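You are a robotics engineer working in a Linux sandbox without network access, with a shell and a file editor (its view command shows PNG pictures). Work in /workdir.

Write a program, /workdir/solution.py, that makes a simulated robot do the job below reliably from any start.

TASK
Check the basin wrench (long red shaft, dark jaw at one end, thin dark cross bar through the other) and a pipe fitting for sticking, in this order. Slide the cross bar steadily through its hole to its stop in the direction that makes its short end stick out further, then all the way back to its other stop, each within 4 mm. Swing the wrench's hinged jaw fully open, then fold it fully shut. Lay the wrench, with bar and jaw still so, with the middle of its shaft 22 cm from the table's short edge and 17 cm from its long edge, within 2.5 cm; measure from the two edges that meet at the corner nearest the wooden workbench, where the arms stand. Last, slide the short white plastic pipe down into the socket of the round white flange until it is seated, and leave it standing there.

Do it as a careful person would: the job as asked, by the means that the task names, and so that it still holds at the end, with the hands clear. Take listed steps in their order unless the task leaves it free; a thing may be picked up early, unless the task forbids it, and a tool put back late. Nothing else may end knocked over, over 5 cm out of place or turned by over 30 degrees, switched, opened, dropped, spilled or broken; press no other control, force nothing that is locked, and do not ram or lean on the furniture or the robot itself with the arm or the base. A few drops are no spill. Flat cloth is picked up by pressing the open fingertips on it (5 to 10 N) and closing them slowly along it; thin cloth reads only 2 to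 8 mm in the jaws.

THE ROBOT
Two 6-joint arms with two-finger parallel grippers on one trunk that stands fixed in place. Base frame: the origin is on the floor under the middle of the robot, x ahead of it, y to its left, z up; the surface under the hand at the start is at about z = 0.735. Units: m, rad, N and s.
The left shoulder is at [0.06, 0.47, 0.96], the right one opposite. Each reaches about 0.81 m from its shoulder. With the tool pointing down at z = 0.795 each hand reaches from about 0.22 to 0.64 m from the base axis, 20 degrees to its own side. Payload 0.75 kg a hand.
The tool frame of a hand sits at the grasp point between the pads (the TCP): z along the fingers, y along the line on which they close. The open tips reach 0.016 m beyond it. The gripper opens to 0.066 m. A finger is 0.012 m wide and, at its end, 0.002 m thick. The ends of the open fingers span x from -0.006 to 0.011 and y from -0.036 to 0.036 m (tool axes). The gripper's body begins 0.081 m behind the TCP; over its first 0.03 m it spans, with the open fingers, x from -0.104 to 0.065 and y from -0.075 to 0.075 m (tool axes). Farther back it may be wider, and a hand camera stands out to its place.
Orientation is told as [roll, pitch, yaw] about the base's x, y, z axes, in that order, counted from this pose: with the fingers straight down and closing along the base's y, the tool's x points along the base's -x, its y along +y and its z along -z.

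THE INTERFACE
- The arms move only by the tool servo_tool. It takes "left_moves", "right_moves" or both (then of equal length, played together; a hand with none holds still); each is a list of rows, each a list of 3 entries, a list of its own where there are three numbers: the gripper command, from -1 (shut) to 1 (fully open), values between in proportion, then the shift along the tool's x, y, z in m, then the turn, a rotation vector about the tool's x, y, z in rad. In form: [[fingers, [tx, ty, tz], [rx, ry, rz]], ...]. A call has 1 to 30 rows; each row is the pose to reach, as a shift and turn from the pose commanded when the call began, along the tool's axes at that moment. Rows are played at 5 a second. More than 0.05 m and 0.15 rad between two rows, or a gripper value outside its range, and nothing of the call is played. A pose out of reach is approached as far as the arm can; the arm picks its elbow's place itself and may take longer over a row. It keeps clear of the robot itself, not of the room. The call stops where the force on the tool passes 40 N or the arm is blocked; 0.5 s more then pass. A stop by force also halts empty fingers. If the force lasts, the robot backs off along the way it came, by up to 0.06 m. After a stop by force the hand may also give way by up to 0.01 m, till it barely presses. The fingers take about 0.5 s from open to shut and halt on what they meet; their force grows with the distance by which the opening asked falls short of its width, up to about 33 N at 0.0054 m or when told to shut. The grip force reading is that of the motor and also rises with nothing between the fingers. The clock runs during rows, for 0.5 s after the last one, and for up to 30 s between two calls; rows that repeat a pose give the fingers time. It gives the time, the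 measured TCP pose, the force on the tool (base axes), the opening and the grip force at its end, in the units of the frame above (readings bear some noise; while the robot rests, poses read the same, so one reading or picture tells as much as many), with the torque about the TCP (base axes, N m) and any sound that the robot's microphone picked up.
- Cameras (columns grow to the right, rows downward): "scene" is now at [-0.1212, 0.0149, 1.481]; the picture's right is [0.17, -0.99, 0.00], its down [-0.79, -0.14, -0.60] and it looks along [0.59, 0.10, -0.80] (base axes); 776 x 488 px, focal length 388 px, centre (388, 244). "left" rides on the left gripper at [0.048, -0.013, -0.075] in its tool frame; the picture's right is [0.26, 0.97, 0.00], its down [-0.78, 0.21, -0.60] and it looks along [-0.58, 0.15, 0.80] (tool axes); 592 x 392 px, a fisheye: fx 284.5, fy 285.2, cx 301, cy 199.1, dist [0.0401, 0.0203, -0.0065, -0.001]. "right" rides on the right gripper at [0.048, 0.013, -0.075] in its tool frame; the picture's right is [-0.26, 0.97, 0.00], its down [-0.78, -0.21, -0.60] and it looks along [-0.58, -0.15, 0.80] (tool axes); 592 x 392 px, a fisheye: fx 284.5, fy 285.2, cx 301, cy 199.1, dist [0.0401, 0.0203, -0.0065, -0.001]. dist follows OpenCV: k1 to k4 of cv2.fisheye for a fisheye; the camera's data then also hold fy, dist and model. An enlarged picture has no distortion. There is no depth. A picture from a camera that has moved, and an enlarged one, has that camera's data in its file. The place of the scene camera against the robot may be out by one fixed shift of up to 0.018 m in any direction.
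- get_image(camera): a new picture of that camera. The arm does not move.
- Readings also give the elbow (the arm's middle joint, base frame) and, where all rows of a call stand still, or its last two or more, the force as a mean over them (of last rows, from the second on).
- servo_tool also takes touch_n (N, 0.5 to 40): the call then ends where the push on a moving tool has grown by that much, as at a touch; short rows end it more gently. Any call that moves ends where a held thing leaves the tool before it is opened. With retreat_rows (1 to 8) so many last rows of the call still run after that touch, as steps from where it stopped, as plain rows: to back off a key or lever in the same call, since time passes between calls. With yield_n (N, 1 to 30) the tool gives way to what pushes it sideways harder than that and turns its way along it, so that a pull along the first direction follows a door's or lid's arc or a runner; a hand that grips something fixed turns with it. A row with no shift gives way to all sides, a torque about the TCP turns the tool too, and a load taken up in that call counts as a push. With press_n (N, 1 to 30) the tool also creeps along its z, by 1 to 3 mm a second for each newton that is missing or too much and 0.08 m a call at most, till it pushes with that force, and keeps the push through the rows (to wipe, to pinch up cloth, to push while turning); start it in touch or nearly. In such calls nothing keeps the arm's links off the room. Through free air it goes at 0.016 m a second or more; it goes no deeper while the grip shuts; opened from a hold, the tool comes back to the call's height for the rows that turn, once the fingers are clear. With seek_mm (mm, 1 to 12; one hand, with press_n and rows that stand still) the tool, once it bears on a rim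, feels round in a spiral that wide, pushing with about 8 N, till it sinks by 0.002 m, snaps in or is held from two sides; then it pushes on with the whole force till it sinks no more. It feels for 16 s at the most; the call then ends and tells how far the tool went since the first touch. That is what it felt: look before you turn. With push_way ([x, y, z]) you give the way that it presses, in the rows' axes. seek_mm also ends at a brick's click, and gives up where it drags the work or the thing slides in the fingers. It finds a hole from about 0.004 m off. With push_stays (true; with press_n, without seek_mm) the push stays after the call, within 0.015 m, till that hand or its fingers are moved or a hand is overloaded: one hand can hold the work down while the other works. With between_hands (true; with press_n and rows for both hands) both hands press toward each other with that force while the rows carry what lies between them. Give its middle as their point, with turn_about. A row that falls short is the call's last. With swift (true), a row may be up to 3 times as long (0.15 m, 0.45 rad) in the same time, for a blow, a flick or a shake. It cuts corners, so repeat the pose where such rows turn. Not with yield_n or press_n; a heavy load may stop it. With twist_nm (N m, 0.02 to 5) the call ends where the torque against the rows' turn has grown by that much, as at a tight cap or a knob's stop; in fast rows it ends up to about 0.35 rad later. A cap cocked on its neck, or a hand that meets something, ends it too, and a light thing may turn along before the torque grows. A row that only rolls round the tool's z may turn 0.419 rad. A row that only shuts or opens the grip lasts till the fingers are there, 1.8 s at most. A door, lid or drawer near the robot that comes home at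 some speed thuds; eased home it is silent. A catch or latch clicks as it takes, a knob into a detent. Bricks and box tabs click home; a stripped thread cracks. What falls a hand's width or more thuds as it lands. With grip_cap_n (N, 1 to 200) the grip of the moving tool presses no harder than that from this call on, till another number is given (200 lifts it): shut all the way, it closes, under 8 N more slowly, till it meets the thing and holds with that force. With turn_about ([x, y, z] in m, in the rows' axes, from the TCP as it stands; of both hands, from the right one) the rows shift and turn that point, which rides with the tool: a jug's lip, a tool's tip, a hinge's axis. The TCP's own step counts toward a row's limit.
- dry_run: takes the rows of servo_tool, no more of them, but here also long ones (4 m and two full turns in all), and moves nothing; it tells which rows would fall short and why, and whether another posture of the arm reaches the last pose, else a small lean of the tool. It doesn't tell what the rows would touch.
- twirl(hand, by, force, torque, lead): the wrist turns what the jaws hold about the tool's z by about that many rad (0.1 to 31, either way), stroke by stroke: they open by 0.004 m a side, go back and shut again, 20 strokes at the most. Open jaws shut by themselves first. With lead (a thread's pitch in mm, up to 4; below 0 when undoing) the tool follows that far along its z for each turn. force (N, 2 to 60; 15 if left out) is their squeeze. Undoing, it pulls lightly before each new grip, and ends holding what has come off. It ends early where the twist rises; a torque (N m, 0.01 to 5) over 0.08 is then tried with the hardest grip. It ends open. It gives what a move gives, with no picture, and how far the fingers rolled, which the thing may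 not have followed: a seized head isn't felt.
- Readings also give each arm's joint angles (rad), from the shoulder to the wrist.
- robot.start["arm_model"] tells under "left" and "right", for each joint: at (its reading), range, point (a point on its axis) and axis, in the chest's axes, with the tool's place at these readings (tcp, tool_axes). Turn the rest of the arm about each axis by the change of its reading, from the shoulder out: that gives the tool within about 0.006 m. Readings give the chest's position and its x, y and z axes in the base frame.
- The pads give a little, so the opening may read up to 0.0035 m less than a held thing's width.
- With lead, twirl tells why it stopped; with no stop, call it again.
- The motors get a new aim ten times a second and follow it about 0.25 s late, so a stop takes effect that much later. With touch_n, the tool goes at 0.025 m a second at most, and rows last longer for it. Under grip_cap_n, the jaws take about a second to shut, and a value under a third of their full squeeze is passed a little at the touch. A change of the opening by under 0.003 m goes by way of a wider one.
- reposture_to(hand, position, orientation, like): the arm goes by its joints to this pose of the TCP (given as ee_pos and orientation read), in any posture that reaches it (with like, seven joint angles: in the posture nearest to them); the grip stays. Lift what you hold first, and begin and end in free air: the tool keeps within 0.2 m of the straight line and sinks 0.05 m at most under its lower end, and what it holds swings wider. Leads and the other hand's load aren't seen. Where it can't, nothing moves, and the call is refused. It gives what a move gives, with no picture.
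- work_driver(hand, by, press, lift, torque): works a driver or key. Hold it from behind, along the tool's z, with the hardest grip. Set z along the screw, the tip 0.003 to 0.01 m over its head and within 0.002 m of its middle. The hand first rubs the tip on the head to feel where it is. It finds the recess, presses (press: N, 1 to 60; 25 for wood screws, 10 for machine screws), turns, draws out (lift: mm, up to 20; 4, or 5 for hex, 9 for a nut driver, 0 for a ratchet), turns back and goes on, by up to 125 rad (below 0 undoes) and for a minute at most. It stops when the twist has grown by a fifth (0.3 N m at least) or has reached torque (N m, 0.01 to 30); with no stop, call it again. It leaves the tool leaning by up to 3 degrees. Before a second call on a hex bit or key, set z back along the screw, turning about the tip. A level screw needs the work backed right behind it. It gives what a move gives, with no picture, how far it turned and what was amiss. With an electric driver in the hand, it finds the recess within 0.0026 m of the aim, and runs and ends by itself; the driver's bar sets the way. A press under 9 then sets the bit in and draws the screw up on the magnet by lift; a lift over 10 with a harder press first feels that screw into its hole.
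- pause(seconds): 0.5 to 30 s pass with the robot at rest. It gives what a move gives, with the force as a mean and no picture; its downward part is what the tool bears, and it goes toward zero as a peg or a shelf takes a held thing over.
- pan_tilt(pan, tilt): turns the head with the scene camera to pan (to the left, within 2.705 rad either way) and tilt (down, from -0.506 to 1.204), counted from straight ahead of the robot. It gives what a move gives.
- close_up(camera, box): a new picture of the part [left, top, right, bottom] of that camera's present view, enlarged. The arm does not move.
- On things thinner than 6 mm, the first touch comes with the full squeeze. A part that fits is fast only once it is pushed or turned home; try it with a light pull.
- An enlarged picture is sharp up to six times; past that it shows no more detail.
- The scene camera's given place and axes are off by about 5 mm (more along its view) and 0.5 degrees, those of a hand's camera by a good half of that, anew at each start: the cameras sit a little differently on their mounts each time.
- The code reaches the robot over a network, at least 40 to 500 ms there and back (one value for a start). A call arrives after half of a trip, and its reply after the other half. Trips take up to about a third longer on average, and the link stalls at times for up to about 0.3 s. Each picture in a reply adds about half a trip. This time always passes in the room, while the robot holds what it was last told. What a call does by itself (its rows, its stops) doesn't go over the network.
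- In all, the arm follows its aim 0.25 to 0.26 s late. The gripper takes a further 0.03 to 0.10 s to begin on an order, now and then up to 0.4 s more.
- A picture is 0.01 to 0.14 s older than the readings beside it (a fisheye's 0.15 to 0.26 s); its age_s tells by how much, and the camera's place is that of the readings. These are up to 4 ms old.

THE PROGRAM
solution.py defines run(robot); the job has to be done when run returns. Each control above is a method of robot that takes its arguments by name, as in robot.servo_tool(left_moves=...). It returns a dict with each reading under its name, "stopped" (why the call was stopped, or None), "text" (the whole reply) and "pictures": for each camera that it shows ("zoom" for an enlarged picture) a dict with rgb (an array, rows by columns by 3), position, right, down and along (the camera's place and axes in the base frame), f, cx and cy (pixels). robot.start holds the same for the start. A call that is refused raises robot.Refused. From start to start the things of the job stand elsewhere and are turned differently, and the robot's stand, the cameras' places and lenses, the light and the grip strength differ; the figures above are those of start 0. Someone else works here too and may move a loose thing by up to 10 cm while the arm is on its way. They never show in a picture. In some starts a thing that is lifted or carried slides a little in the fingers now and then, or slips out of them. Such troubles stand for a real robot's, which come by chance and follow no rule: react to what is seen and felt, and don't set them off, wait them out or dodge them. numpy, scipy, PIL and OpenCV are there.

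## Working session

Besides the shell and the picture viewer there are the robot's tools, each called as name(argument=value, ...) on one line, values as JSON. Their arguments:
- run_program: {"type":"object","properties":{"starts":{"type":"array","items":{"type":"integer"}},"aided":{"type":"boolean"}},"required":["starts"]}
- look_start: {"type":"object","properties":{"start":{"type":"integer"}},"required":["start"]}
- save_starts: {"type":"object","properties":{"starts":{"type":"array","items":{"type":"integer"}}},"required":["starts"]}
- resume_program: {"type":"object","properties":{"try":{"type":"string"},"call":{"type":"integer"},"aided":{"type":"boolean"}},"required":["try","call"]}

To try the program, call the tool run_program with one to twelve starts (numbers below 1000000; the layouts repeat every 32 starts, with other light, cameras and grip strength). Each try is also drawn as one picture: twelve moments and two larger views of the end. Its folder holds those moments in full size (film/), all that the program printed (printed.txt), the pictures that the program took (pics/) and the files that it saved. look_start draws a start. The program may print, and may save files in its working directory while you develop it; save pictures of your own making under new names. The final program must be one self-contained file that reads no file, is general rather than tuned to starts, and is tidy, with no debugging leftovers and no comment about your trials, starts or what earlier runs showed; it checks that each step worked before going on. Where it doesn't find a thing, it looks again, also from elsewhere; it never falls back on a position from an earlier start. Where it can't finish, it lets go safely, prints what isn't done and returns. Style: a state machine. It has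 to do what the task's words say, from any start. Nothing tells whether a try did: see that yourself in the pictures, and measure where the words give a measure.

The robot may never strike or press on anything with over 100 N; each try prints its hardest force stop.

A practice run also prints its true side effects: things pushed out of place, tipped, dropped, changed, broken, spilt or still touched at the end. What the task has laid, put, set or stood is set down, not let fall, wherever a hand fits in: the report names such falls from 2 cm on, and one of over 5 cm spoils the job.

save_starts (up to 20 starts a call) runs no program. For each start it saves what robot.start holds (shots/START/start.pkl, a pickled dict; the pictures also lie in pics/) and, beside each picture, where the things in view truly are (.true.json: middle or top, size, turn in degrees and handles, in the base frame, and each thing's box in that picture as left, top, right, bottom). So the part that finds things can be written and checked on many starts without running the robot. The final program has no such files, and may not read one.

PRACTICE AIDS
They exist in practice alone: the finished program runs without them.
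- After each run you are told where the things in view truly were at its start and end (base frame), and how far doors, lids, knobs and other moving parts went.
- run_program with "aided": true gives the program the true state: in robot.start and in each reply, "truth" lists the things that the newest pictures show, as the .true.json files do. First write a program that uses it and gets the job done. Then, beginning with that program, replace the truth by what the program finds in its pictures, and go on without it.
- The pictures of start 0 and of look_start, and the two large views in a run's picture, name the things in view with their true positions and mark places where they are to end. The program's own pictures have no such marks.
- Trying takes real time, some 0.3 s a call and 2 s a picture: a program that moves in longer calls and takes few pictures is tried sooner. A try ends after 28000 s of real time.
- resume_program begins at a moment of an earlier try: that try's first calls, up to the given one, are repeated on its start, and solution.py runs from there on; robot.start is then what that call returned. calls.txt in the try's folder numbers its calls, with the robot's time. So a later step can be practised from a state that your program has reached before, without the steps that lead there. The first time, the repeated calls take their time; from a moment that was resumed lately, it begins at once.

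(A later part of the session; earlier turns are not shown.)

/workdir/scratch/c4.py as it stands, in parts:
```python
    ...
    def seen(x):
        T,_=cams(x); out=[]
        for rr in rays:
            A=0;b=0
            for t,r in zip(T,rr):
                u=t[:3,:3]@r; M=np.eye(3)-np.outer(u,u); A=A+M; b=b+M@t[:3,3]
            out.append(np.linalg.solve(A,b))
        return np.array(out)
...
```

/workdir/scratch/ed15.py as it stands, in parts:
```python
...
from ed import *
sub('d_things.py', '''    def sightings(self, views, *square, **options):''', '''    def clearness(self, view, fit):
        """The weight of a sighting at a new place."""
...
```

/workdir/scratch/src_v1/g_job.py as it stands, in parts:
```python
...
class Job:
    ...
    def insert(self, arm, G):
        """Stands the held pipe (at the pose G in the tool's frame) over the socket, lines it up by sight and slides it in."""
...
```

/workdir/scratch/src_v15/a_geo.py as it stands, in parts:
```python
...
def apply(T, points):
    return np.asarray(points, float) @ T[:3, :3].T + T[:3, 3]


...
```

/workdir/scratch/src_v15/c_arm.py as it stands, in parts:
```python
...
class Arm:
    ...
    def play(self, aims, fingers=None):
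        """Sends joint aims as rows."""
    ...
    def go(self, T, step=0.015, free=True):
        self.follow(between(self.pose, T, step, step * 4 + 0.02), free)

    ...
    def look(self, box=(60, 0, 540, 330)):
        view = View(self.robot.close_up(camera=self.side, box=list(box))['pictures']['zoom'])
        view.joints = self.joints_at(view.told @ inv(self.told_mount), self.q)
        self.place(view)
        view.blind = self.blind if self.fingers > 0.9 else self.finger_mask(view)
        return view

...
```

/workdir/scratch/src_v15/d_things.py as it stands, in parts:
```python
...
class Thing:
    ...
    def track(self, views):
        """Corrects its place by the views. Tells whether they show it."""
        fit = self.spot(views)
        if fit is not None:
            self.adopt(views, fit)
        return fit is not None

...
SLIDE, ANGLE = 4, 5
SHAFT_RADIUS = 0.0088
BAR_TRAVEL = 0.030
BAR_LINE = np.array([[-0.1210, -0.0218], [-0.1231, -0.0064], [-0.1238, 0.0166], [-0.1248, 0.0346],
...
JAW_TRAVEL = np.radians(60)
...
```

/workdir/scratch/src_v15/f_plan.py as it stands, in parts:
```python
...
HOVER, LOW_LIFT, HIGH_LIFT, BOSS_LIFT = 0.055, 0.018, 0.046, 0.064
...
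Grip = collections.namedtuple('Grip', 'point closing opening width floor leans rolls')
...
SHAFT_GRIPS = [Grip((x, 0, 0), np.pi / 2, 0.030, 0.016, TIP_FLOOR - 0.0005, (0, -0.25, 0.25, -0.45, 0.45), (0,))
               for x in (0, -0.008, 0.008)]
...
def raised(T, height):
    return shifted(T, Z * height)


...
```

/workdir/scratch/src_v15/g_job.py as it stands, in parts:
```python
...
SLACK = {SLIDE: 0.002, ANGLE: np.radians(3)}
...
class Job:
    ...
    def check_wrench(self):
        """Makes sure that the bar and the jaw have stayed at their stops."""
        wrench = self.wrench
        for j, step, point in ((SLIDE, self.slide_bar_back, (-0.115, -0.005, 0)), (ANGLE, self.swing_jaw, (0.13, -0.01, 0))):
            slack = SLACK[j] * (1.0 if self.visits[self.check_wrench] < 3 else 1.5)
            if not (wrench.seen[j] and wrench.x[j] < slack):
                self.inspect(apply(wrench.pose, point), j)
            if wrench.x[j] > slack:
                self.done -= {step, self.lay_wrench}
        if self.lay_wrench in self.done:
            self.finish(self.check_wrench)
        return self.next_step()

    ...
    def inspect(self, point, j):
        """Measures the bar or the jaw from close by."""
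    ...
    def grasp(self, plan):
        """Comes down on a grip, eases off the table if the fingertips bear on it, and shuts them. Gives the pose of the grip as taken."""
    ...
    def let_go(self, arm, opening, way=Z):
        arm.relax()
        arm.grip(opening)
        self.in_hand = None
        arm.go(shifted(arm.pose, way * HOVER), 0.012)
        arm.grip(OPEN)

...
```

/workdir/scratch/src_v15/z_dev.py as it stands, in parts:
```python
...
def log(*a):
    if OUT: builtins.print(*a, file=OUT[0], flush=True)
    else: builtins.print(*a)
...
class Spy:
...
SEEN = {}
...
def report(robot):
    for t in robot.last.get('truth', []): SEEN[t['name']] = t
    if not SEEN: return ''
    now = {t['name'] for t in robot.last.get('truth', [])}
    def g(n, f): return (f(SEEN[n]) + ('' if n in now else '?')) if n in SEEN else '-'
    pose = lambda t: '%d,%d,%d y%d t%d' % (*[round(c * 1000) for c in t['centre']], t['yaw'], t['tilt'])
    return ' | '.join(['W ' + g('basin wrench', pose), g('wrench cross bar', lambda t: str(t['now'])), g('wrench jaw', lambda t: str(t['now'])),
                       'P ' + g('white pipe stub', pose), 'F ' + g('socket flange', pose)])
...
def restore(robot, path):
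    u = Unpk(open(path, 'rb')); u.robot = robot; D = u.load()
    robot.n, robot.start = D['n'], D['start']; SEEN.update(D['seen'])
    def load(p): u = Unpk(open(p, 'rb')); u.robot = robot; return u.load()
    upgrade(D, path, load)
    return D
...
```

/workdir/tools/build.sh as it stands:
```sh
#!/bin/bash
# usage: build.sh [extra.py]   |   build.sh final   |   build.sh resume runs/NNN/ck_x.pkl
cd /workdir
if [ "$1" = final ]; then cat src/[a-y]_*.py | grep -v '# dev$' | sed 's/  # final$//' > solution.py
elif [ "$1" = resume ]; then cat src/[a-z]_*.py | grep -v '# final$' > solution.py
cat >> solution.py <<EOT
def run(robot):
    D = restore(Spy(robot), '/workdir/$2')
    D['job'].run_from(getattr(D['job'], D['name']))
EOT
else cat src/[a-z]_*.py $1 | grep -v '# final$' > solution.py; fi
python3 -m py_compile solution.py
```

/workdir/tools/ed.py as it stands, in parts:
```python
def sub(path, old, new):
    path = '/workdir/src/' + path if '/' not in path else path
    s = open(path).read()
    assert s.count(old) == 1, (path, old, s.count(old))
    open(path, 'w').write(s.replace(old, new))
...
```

```bash
cd /workdir && ls runs/090_start523/ck_*; cat > scratch/x_com.py <<'E'
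def run(robot):
    D = restore(Spy(robot), '/workdir/runs/090_start523/CKNAME')
    job = D['job']; w = job.wrench
    for x in (0.008, 0.016, 0.024, 0.032, 0.040, 0.004, 0.0, -0.004, -0.008):
        g = SHAFT_GRIPS[0]._replace(point=(x, 0, 0), leans=(0,))
        job.planner.tried.clear()
        plan = job.planner.plan(w, w.x, 0, [g], lambda T: [T])
        arm, T = plan.arm, job.grasp(plan)
        arm.weight = w.weight
        arm.go(raised(T, LOW_LIFT), 0.005)
        for _ in range(2):
            arm.play([arm.aim] * 8)
            report(job.robot)
            log('COM', x, SEEN['basin wrench']['tilt'], 'jaw', SEEN['wrench jaw']['centre'][2], 'bar', SEEN['wrench cross bar']['centre'][2], job.robot.last[arm.side + '_ft_torque'])
        arm.go(raised(T, 0.007), 0.004)
        arm.go(raised(T, -0.002), 0.0025, free=False)
        job.let_go(arm, g.opening)
        w.track([arm.look()])
E
```

```text
runs/090_start523/ck_050_survey.pkl
runs/090_start523/ck_056_slide_bar_out.pkl
runs/090_start523/ck_097_slide_bar_back.pkl
runs/090_start523/ck_115_swing_jaw.pkl
runs/090_start523/ck_134_survey.pkl
runs/090_start523/ck_141_lay_wrench.pkl
runs/090_start523/ck_191_survey.pkl
runs/090_start523/ck_199_check_wrench.pkl
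runs/090_start523/ck_201_swing_jaw.pkl
runs/090_start523/ck_243_survey.pkl
runs/090_start523/ck_250_lay_wrench.pkl
runs/090_start523/ck_274_survey.pkl
runs/090_start523/ck_282_check_wrench.pkl
runs/090_start523/ck_284_seat_pipe.pkl
runs/090_start523/ck_299_find_socket.pkl
runs/090_start523/ck_301_enter_socket.pkl
runs/090_start523/ck_307_push_home.pkl
runs/090_start523/ck_316_check_all.pkl
```

```bash
cd /workdir && sed -i 's/CKNAME/ck_141_lay_wrench.pkl/' scratch/x_com.py && tools/build.sh scratch/x_com.py
```

```text
(no output)
```

resume_program(try="090_start523", call=141, aided=true)

```text
start 523: the program ran to its end; ended at 499 s after 189 calls; force stops 0; side effects: none; picture: runs/091_start523/film.png
truly, at the start (base frame, m): wrench cross bar middle [0.235, 0.009, 0.744], slid to 0.008 (shut 0.0, open 0.03); wrench jaw middle [0.454, 0.176, 0.746], turned to 0.2 degrees (shut 0.0, open 60.0); basin wrench middle [0.346, 0.08, 0.745], turned 46.0 degrees; white pipe stub middle [0.348, -0.066, 0.746], turned -176.0 degrees; socket flange middle [0.47, 0.016, 0.751], turned 144.0 degrees; bagged supply tube middle [0.379, 0.251, 0.745], turned 43.0 degrees; rubber eraser block middle [0.552, -0.177, 0.747], turned 35.0 degrees; square key middle [0.58, -0.175, 0.742], turned -56.0 degrees; rubber stopper middle [0.574, -0.202, 0.746], turned 45.0 degrees; dark nut middle [0.588, -0.166, 0.741], turned 45.0 degrees; brass slug middle [0.6, -0.157, 0.741], turned 45.0 degrees; carpenter pencil middle [0.604, -0.139, 0.741], turned 27.0 degrees; steel coupler middle [0.604, -0.177, 0.744], turned 45.0 degrees; rubber washer middle [0.623, -0.156, 0.74], turned 45.0 degrees; large socket middle [0.636, -0.143, 0.748], turned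 45.0 degrees; large roller wheel middle [0.537, 0.104, 0.747], turned to 0.7 degrees (shut 0.0, open 360.0)
truly, at the end (base frame, m): wrench cross bar middle [0.274, 0.024, 0.744], slid to 0.0014 (shut 0.0, open 0.03); wrench jaw middle [0.494, 0.192, 0.746], turned to 0.5 degrees (shut 0.0, open 60.0); basin wrench middle [0.388, 0.094, 0.745], turned 48.0 degrees; folding table top [0.778, -0.141, 0.735], turned -45.0 degrees; white pipe stub middle [0.348, -0.066, 0.746], turned -176.0 degrees; socket flange middle [0.47, 0.016, 0.751], turned 144.0 degrees; large roller wheel middle [0.537, 0.104, 0.747], turned to 0.7 degrees (shut 0.0, open 360.0); bagged supply tube middle [0.379, 0.251, 0.745], turned 43.0 degrees; spline roller middle [0.625, 0.099, 0.747], turned -3.0 degrees; midget wrench pouch middle [0.622, 0.021, 0.738], turned 44.0 degrees; large screwdriver middle [0.639, 0.158, 0.748], turned 153.0 degrees; brad box middle [0.604, 0.317, 0.746], turned 108.0 degrees; carpenter pencil middle [0.604, -0.139, 0.741], turned 27.0 degrees; torpedo level middle [0.683, 0.198, 0.747], turned 136.0 degrees; small roller wheel middle [0.713, 0.095, 0.747], turned to 0.4 degrees (shut 0.0, open 360.0); large socket middle [0.636, -0.143, 0.748], turned 45.0 degrees
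truly, parts that move: wrench cross bar slides from 0 (shut) to 30 (open) mm: 8 at the start, -0 to 30 on the way, 1.4 at the end; wrench jaw turns from 0 (shut) to 60 (open) degrees: 0.2 at the start, 0 to 60 on the way, 0.5 at the end; large roller wheel turns from 0 (shut) to 360 (open) degrees: 0.7 at the start, 0.7 to 0.7 on the way, 0.7 at the end; small roller wheel turns from 0 (shut) to 360 (open) degrees: 0.4 at the start, 0.4 to 0.4 on the way, 0.4 at the end
```

```bash
cd /workdir && grep "COM\|held" runs/091*/out.txt | cut -c1-110
```

```text
   held 0.0167 [ 0.6 -1.2 -0.3  1.2 -0.7  1. ] W 372,111,745 y48 t0 | 0.0008 | -0.0 | P 348,-66,746 y-176 t0 |
COM 0.008 0 jaw 0.763 bar 0.762 [-0.06, -0.18, 0.01]
COM 0.008 0 jaw 0.764 bar 0.762 [-0.1, -0.12, 0.01]
   held 0.0168 [ 0.4  0.3 -0.5  1.8 -1.8  0.4] W 372,112,745 y48 t0 | 0.0006 | 0.0 | P 348,-66,746 y-176 t0 | 
COM 0.016 0 jaw 0.764 bar 0.762 [-0.26, -0.27, 0.04]
COM 0.016 0 jaw 0.765 bar 0.763 [-0.18, -0.28, 0.05]
   held 0.0168 [-0.5 -0.4 -0.6  0.6 -2.   4.1] W 373,110,745 y47 t0 | 0.0006 | 0.0 | P 348,-66,746 y-176 t0 | 
COM 0.024 0 jaw 0.766 bar 0.764 [-0.13, -0.16, 0.06]
COM 0.024 1 jaw 0.767 bar 0.765 [-0.08, -0.14, 0.04]
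   held 0.017 [-0.5  2.  -0.5  1.8  0.2  2.2] W 375,110,745 y47 t0 | 0.0006 | 0.0 | P 348,-66,746 y-176 t0 | F
COM 0.032 7 jaw 0.776 bar 0.745 [-0.24, -0.22, 0.08]
COM 0.032 7 jaw 0.778 bar 0.745 [-0.17, -0.28, 0.03]
   held 0.017 [-0.2  0.2 -0.8  1.1  0.4 -0.5] W 378,104,745 y46 t0 | 0.0006 | 0.0 | P 348,-66,746 y-176 t0 | F
COM 0.04 6 jaw 0.773 bar 0.745 [-0.16, -0.25, 0.08]
COM 0.04 6 jaw 0.774 bar 0.745 [-0.14, -0.22, 0.03]
   held 0.0167 [ 1.2 -0.6 -0.5 -6.1 -0.3  0.4] W 379,102,745 y46 t0 | 0.0013 | 0.0 | P 348,-66,746 y-176 t0 | 
COM 0.004 1 jaw 0.763 bar 0.76 [-0.36, -0.15, 0.09]
COM 0.004 1 jaw 0.764 bar 0.761 [-0.31, -0.1, 0.05]
   held 0.0167 [-0.3 -0.1  0.6 -0.2  4.  -2.9] W 381,100,745 y46 t0 | 0.0012 | 0.0 | P 348,-66,746 y-176 t0 | 
COM 0.0 1 jaw 0.763 bar 0.761 [-0.26, -0.25, -0.04]
COM 0.0 1 jaw 0.764 bar 0.762 [-0.25, -0.2, -0.02]
   held 0.0167 [ 0.7 -0.1 -0.2  0.8  0.8  3.2] W 381,100,745 y47 t0 | 0.0013 | -0.0 | P 348,-66,746 y-176 t0 |
COM -0.004 7 jaw 0.745 bar 0.777 [-0.3, -0.19, 0.04]
COM -0.004 7 jaw 0.745 bar 0.778 [-0.28, -0.2, 0.07]
   held 0.017 [-1.1 -0.6 -0.3 -3.1  1.1  2. ] W 385,96,745 y47 t0 | 0.0014 | 0.3 | P 348,-66,746 y-176 t0 | F 
COM -0.008 7 jaw 0.745 bar 0.778 [0.01, 0.01, 0.04]
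COM -0.008 7 jaw 0.745 bar 0.779 [0.01, 0.05, -0.01]
```

```bash
cd /workdir && grep -h "   open " runs/0[5-9]*/out.txt | awk '{print int($3*2)/2}' | sort -n | uniq -c | tr '\n' ';'; echo; grep -n "SLACK\|SHAFT_GRIPS" src/*.py | cut -c1-150; cat tools/brief.sh
```

```text
      1 56.5;      3 57;      2 57.5;      4 58;      1 58.5;     15 59;     19 59.5;     35 60;     32 60.5;     18 61;      7 61.5;      5 62;      3 62.5;      3 63;      1 63.5;      1 65;
src/f_plan.py:14:SHAFT_GRIPS = [Grip((x, 0, 0), np.pi / 2, 0.030, 0.016, TIP_FLOOR - 0.0005, (0, -0.25, 0.25, -0.45, 0.45), (0,))
src/f_plan.py:22:CARRYING_GRIPS = {Wrench: SHAFT_GRIPS, Flange: BOSS_GRIPS, Pipe: [PIPE_GRIP] + CRAMPED_PIPE_GRIPS}
src/f_plan.py:174:        return self.plan(self.bench.wrench, x, 0, SHAFT_GRIPS[:1], lambda T: [T], hindrance)
src/f_plan.py:258:            ways = [(slant, arm, T) for slant, T in pinches(wrench.pose, SHAFT_GRIPS[0]) for arm in self.arms]
src/g_job.py:6:SLACK = {SLIDE: 0.002, ANGLE: np.radians(3)}
src/g_job.py:9:GOAL_SLACK = 0.016
src/g_job.py:128:        opened = seen and self.holds(plan) and wrench.x[ANGLE] > JAW_TRAVEL - SLACK[ANGLE]
src/g_job.py:159:            slack = SLACK[j] * (1.0 if self.visits[self.check_wrench] < 3 else 1.5)
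src/g_job.py:317:        return norm(self.wrench.x[:2] - self.bench.goal[:2]) < GOAL_SLACK and not self.bench.on_flange(self.wrench.x)
src/g_job.py:430:        return (wrench.x[j] > stop - SLACK[j]) if stop else (wrench.x[j] < SLACK[j])
#!/bin/bash
for d in "$@"; do for r in /workdir/runs/$d*; do echo -n "$(basename $r): "; grep -E "^(==|Trouble|plan|room|berth|Not|The job|Traceback|.*Error)" $r/out.txt | awk '/^==/{sub("slide_bar_","",$2); printf "%s ",$2;next} /^plan/{for(i=2;i<=NF;i++) if($i=="left"||$i=="right"){printf "(%s %s%s) ",substr($2,1,1),$(i-1),substr($i,1,1)};next} /^(berth|room)/{printf "[%s %s] ",$1,$2;next} {printf "<%s> ",substr($0,1,110)}' | sed 's/set_up calibrate survey//'; echo; done; done
```

```bash
cd /workdir && python3 - <<'E'
import sys; sys.path.insert(0,'tools')
from ed import *
sub('f_plan.py', """SHAFT_GRIPS = [Grip((x, 0, 0), np.pi / 2,""", """SHAFT_GRIPS = [Grip((BALANCE + x, 0, 0), np.pi / 2,""")
sub('d_things.py', "SHAFT_RADIUS = 0.0088\n", "SHAFT_RADIUS, BALANCE = 0.0088, 0.012\n")
sub('g_job.py', "SLACK = {SLIDE: 0.002, ANGLE: np.radians(3)}\n", "SLACK = {SLIDE: 0.002, ANGLE: np.radians(2.3)}\nFULLY_OPEN = JAW_TRAVEL - np.radians(3)\n")
sub('g_job.py', "wrench.x[ANGLE] > JAW_TRAVEL - SLACK[ANGLE]", "wrench.x[ANGLE] > FULLY_OPEN")
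sub('g_job.py', '''        """Makes sure that the bar and the jaw have stayed at their stops."""
        wrench = self.wrench
        for j, step, point in ((SLIDE, self.slide_bar_back, (-0.115, -0.005, 0)), (ANGLE, self.swing_jaw, (0.13, -0.01, 0))):
            slack = SLACK[j] * (1.0 if self.visits[self.check_wrench] < 3 else 1.5)
            if not (wrench.seen[j] and wrench.x[j] < slack):
                self.inspect(apply(wrench.pose, point), j)
            if wrench.x[j] > slack:
''', '''        """Makes sure that the bar and the jaw have stayed at their stops. In doubt, a hand's camera gives a second reading."""
        wrench = self.wrench
        readings = {j: [wrench.x[j]] if wrench.seen[j] else [] for j in SLACK}
        for j, step, point in ((SLIDE, self.slide_bar_back, (-0.115, -0.005, 0)), (ANGLE, self.swing_jaw, (0.13, -0.01, 0))):
            slack = SLACK[j] * (1.0 if self.visits[self.check_wrench] < 3 else 1.7)
            if not readings[j] or readings[j][0] > slack:
                self.inspect(apply(wrench.pose, point), j)
                readings[j].append(wrench.x[j])
            if np.mean(readings[j]) > slack:
''')
E
tools/build.sh; sed -n '/== lay_wrench/,/== seat_pipe/p' runs/057_start241/out.txt | grep "^==\|berth\|carried\|  set\|room" | cut -c1-170
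```

```text
== lay_wrench W 359,69,745 y47 t0 | 0.0001 | 0.1 | P 390,-124,746 y102 t0 | F 447,20,751 y87 t0
berth 2.54 [0. 8.] 46.0
   carried [-0.6  0.2 -0.2 -1.8 -4.2  0.1] 0.0321 W 359,69,745 y47 t0 | 0.0001 | 0.1 | P 390,-124,746 y102 t0 | F 469,8,769 y87 t0
   set [1.  1.  0.2 2.7 1.4 2.8] W 359,69,745 y47 t0 | 0.0001 | 0.1 | P 390,-124,746 y102 t0 | F 470,9,751 y87 t0
   carried [-0.1  1.8 -1.7  1.1  5.2  6.2] 0.0167 W 413,48,761 y47 t0 | -0.0 | 0.0 | P 390,-124,746 y102 t0 | F 470,9,751 y87 t0
   set [-1.8  0.5 -0.1  5.4  4.2 -3.5] W 411,47,745 y46 t0 | 0.0 | 5.1 | P 390,-124,746 y102 t0 | F 470,9,751 y87 t0
== check_wrench W 411,47,745 y46 t0 | 0.0 | 5.1 | P 390,-124,746 y102 t0 | F 470,9,751 y87 t0
== survey W 411,47,745 y46 t0 | 0.0 | 5.1 | P 390,-124,746 y102 t0 | F 470,9,751 y87 t0
== swing_jaw W 411,47,745 y46 t0 | 0.0 | 5.1 | P 390,-124,746 y102 t0 | F 470,9,751 y87 t0
== lay_wrench W 405,51,745 y44 t0 | 0.0 | 0.1 | P 390,-124,746 y102 t0 | F 470,9,751 y87 t0
room 2.72 1.39 [ 0.37993327  0.09076263  0.744       0.76301008 -0.00005053  0.00596275]
   carried [ 0.3 -2.6 -0.1 -5.1 -4.4  3.3] 0.0168 W 384,86,745 y44 t0 | 0.0004 | 0.0 | P 390,-124,746 y102 t0 | F 470,9,751 y87 t0
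   set [-0.1 -1.5 -0.3 -6.4 -2.9 -1.7] W 383,87,745 y44 t0 | 0.0004 | 0.0 | P 390,-124,746 y102 t0 | F 470,9,751 y87 t0
berth 0.88 [0. 8.] 44.0
   carried [-0.5 -3.  -0.7 -3.1 -3.1  1.8] 0.0166 W 413,44,763 y44 t0 | 0.0003 | 0.0 | P 390,-124,746 y102 t0 | F 470,9,751 y87 t0
   set [ 3.3 -2.8  1.6 -5.3 -7.8  1.3] W 417,44,747 y44 t1 | 0.0003 | 5.4 | P 390,-124,746 y102 t0 | F 470,9,751 y87 t0
== check_wrench W 416,44,745 y44 t0 | 0.0003 | 7.4 | P 390,-124,746 y102 t0 | F 470,9,751 y87 t0
== survey W 416,44,745 y44 t0 | 0.0003 | 7.4 | P 390,-124,746 y102 t0 | F 470,9,751 y87 t0
== swing_jaw W 416,44,745 y44 t0 | 0.0003 | 7.4 | P 390,-124,746 y102 t0 | F 470,9,751 y87 t0
== lay_wrench W 412,45,745 y42 t0 | 0.0003 | 0.3 | P 390,-124,746 y102 t0 | F 470,9,751 y87 t0
room 3.24 1.7 [0.38758073 0.10456822 0.744      0.93443644 0.00024251 0.01437973]
   carried [ 0.3 -1.  -0.1 -1.8 -1.8 -7.4] 0.0168 W 391,100,745 y53 t0 | 0.0004 | 0.3 | P 390,-124,746 y102 t0 | F 470,9,751 y87 t0
   set [ 1.2  0.7  0.  -0.5 -1.6  0.6] W 392,102,745 y53 t0 | 0.0004 | 0.3 | P 390,-124,746 y102 t0 | F 470,9,751 y87 t0
berth 0.68 [0. 4.] 42.0
   carried [ 1.   0.7 -0.4 -2.2 -0.9  9.1] 0.0167 W 416,45,761 y42 t6 | 0.0011 | 2.5 | P 390,-124,746 y102 t0 | F 470,9,751 y87 t0
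   set [-0.7 -0.1  1.1  0.   0.1 -5.6] W 415,44,745 y41 t0 | 0.0011 | 2.7 | P 390,-124,746 y102 t0 | F 470,9,751 y87 t0
== check_wrench W 415,44,745 y41 t0 | 0.0011 | 2.6 | P 390,-124,746 y102 t0 | F 470,9,751 y87 t0
== survey W 415,44,745 y41 t0 | 0.0011 | 2.6 | P 390,-124,746 y102 t0 | F 470,9,751 y87 t0
== seat_pipe W 415,44,745 y41 t0 | 0.0011 | 2.6 | P 390,-124,746 y102 t0 | F 470,9,751 y87 t0
```

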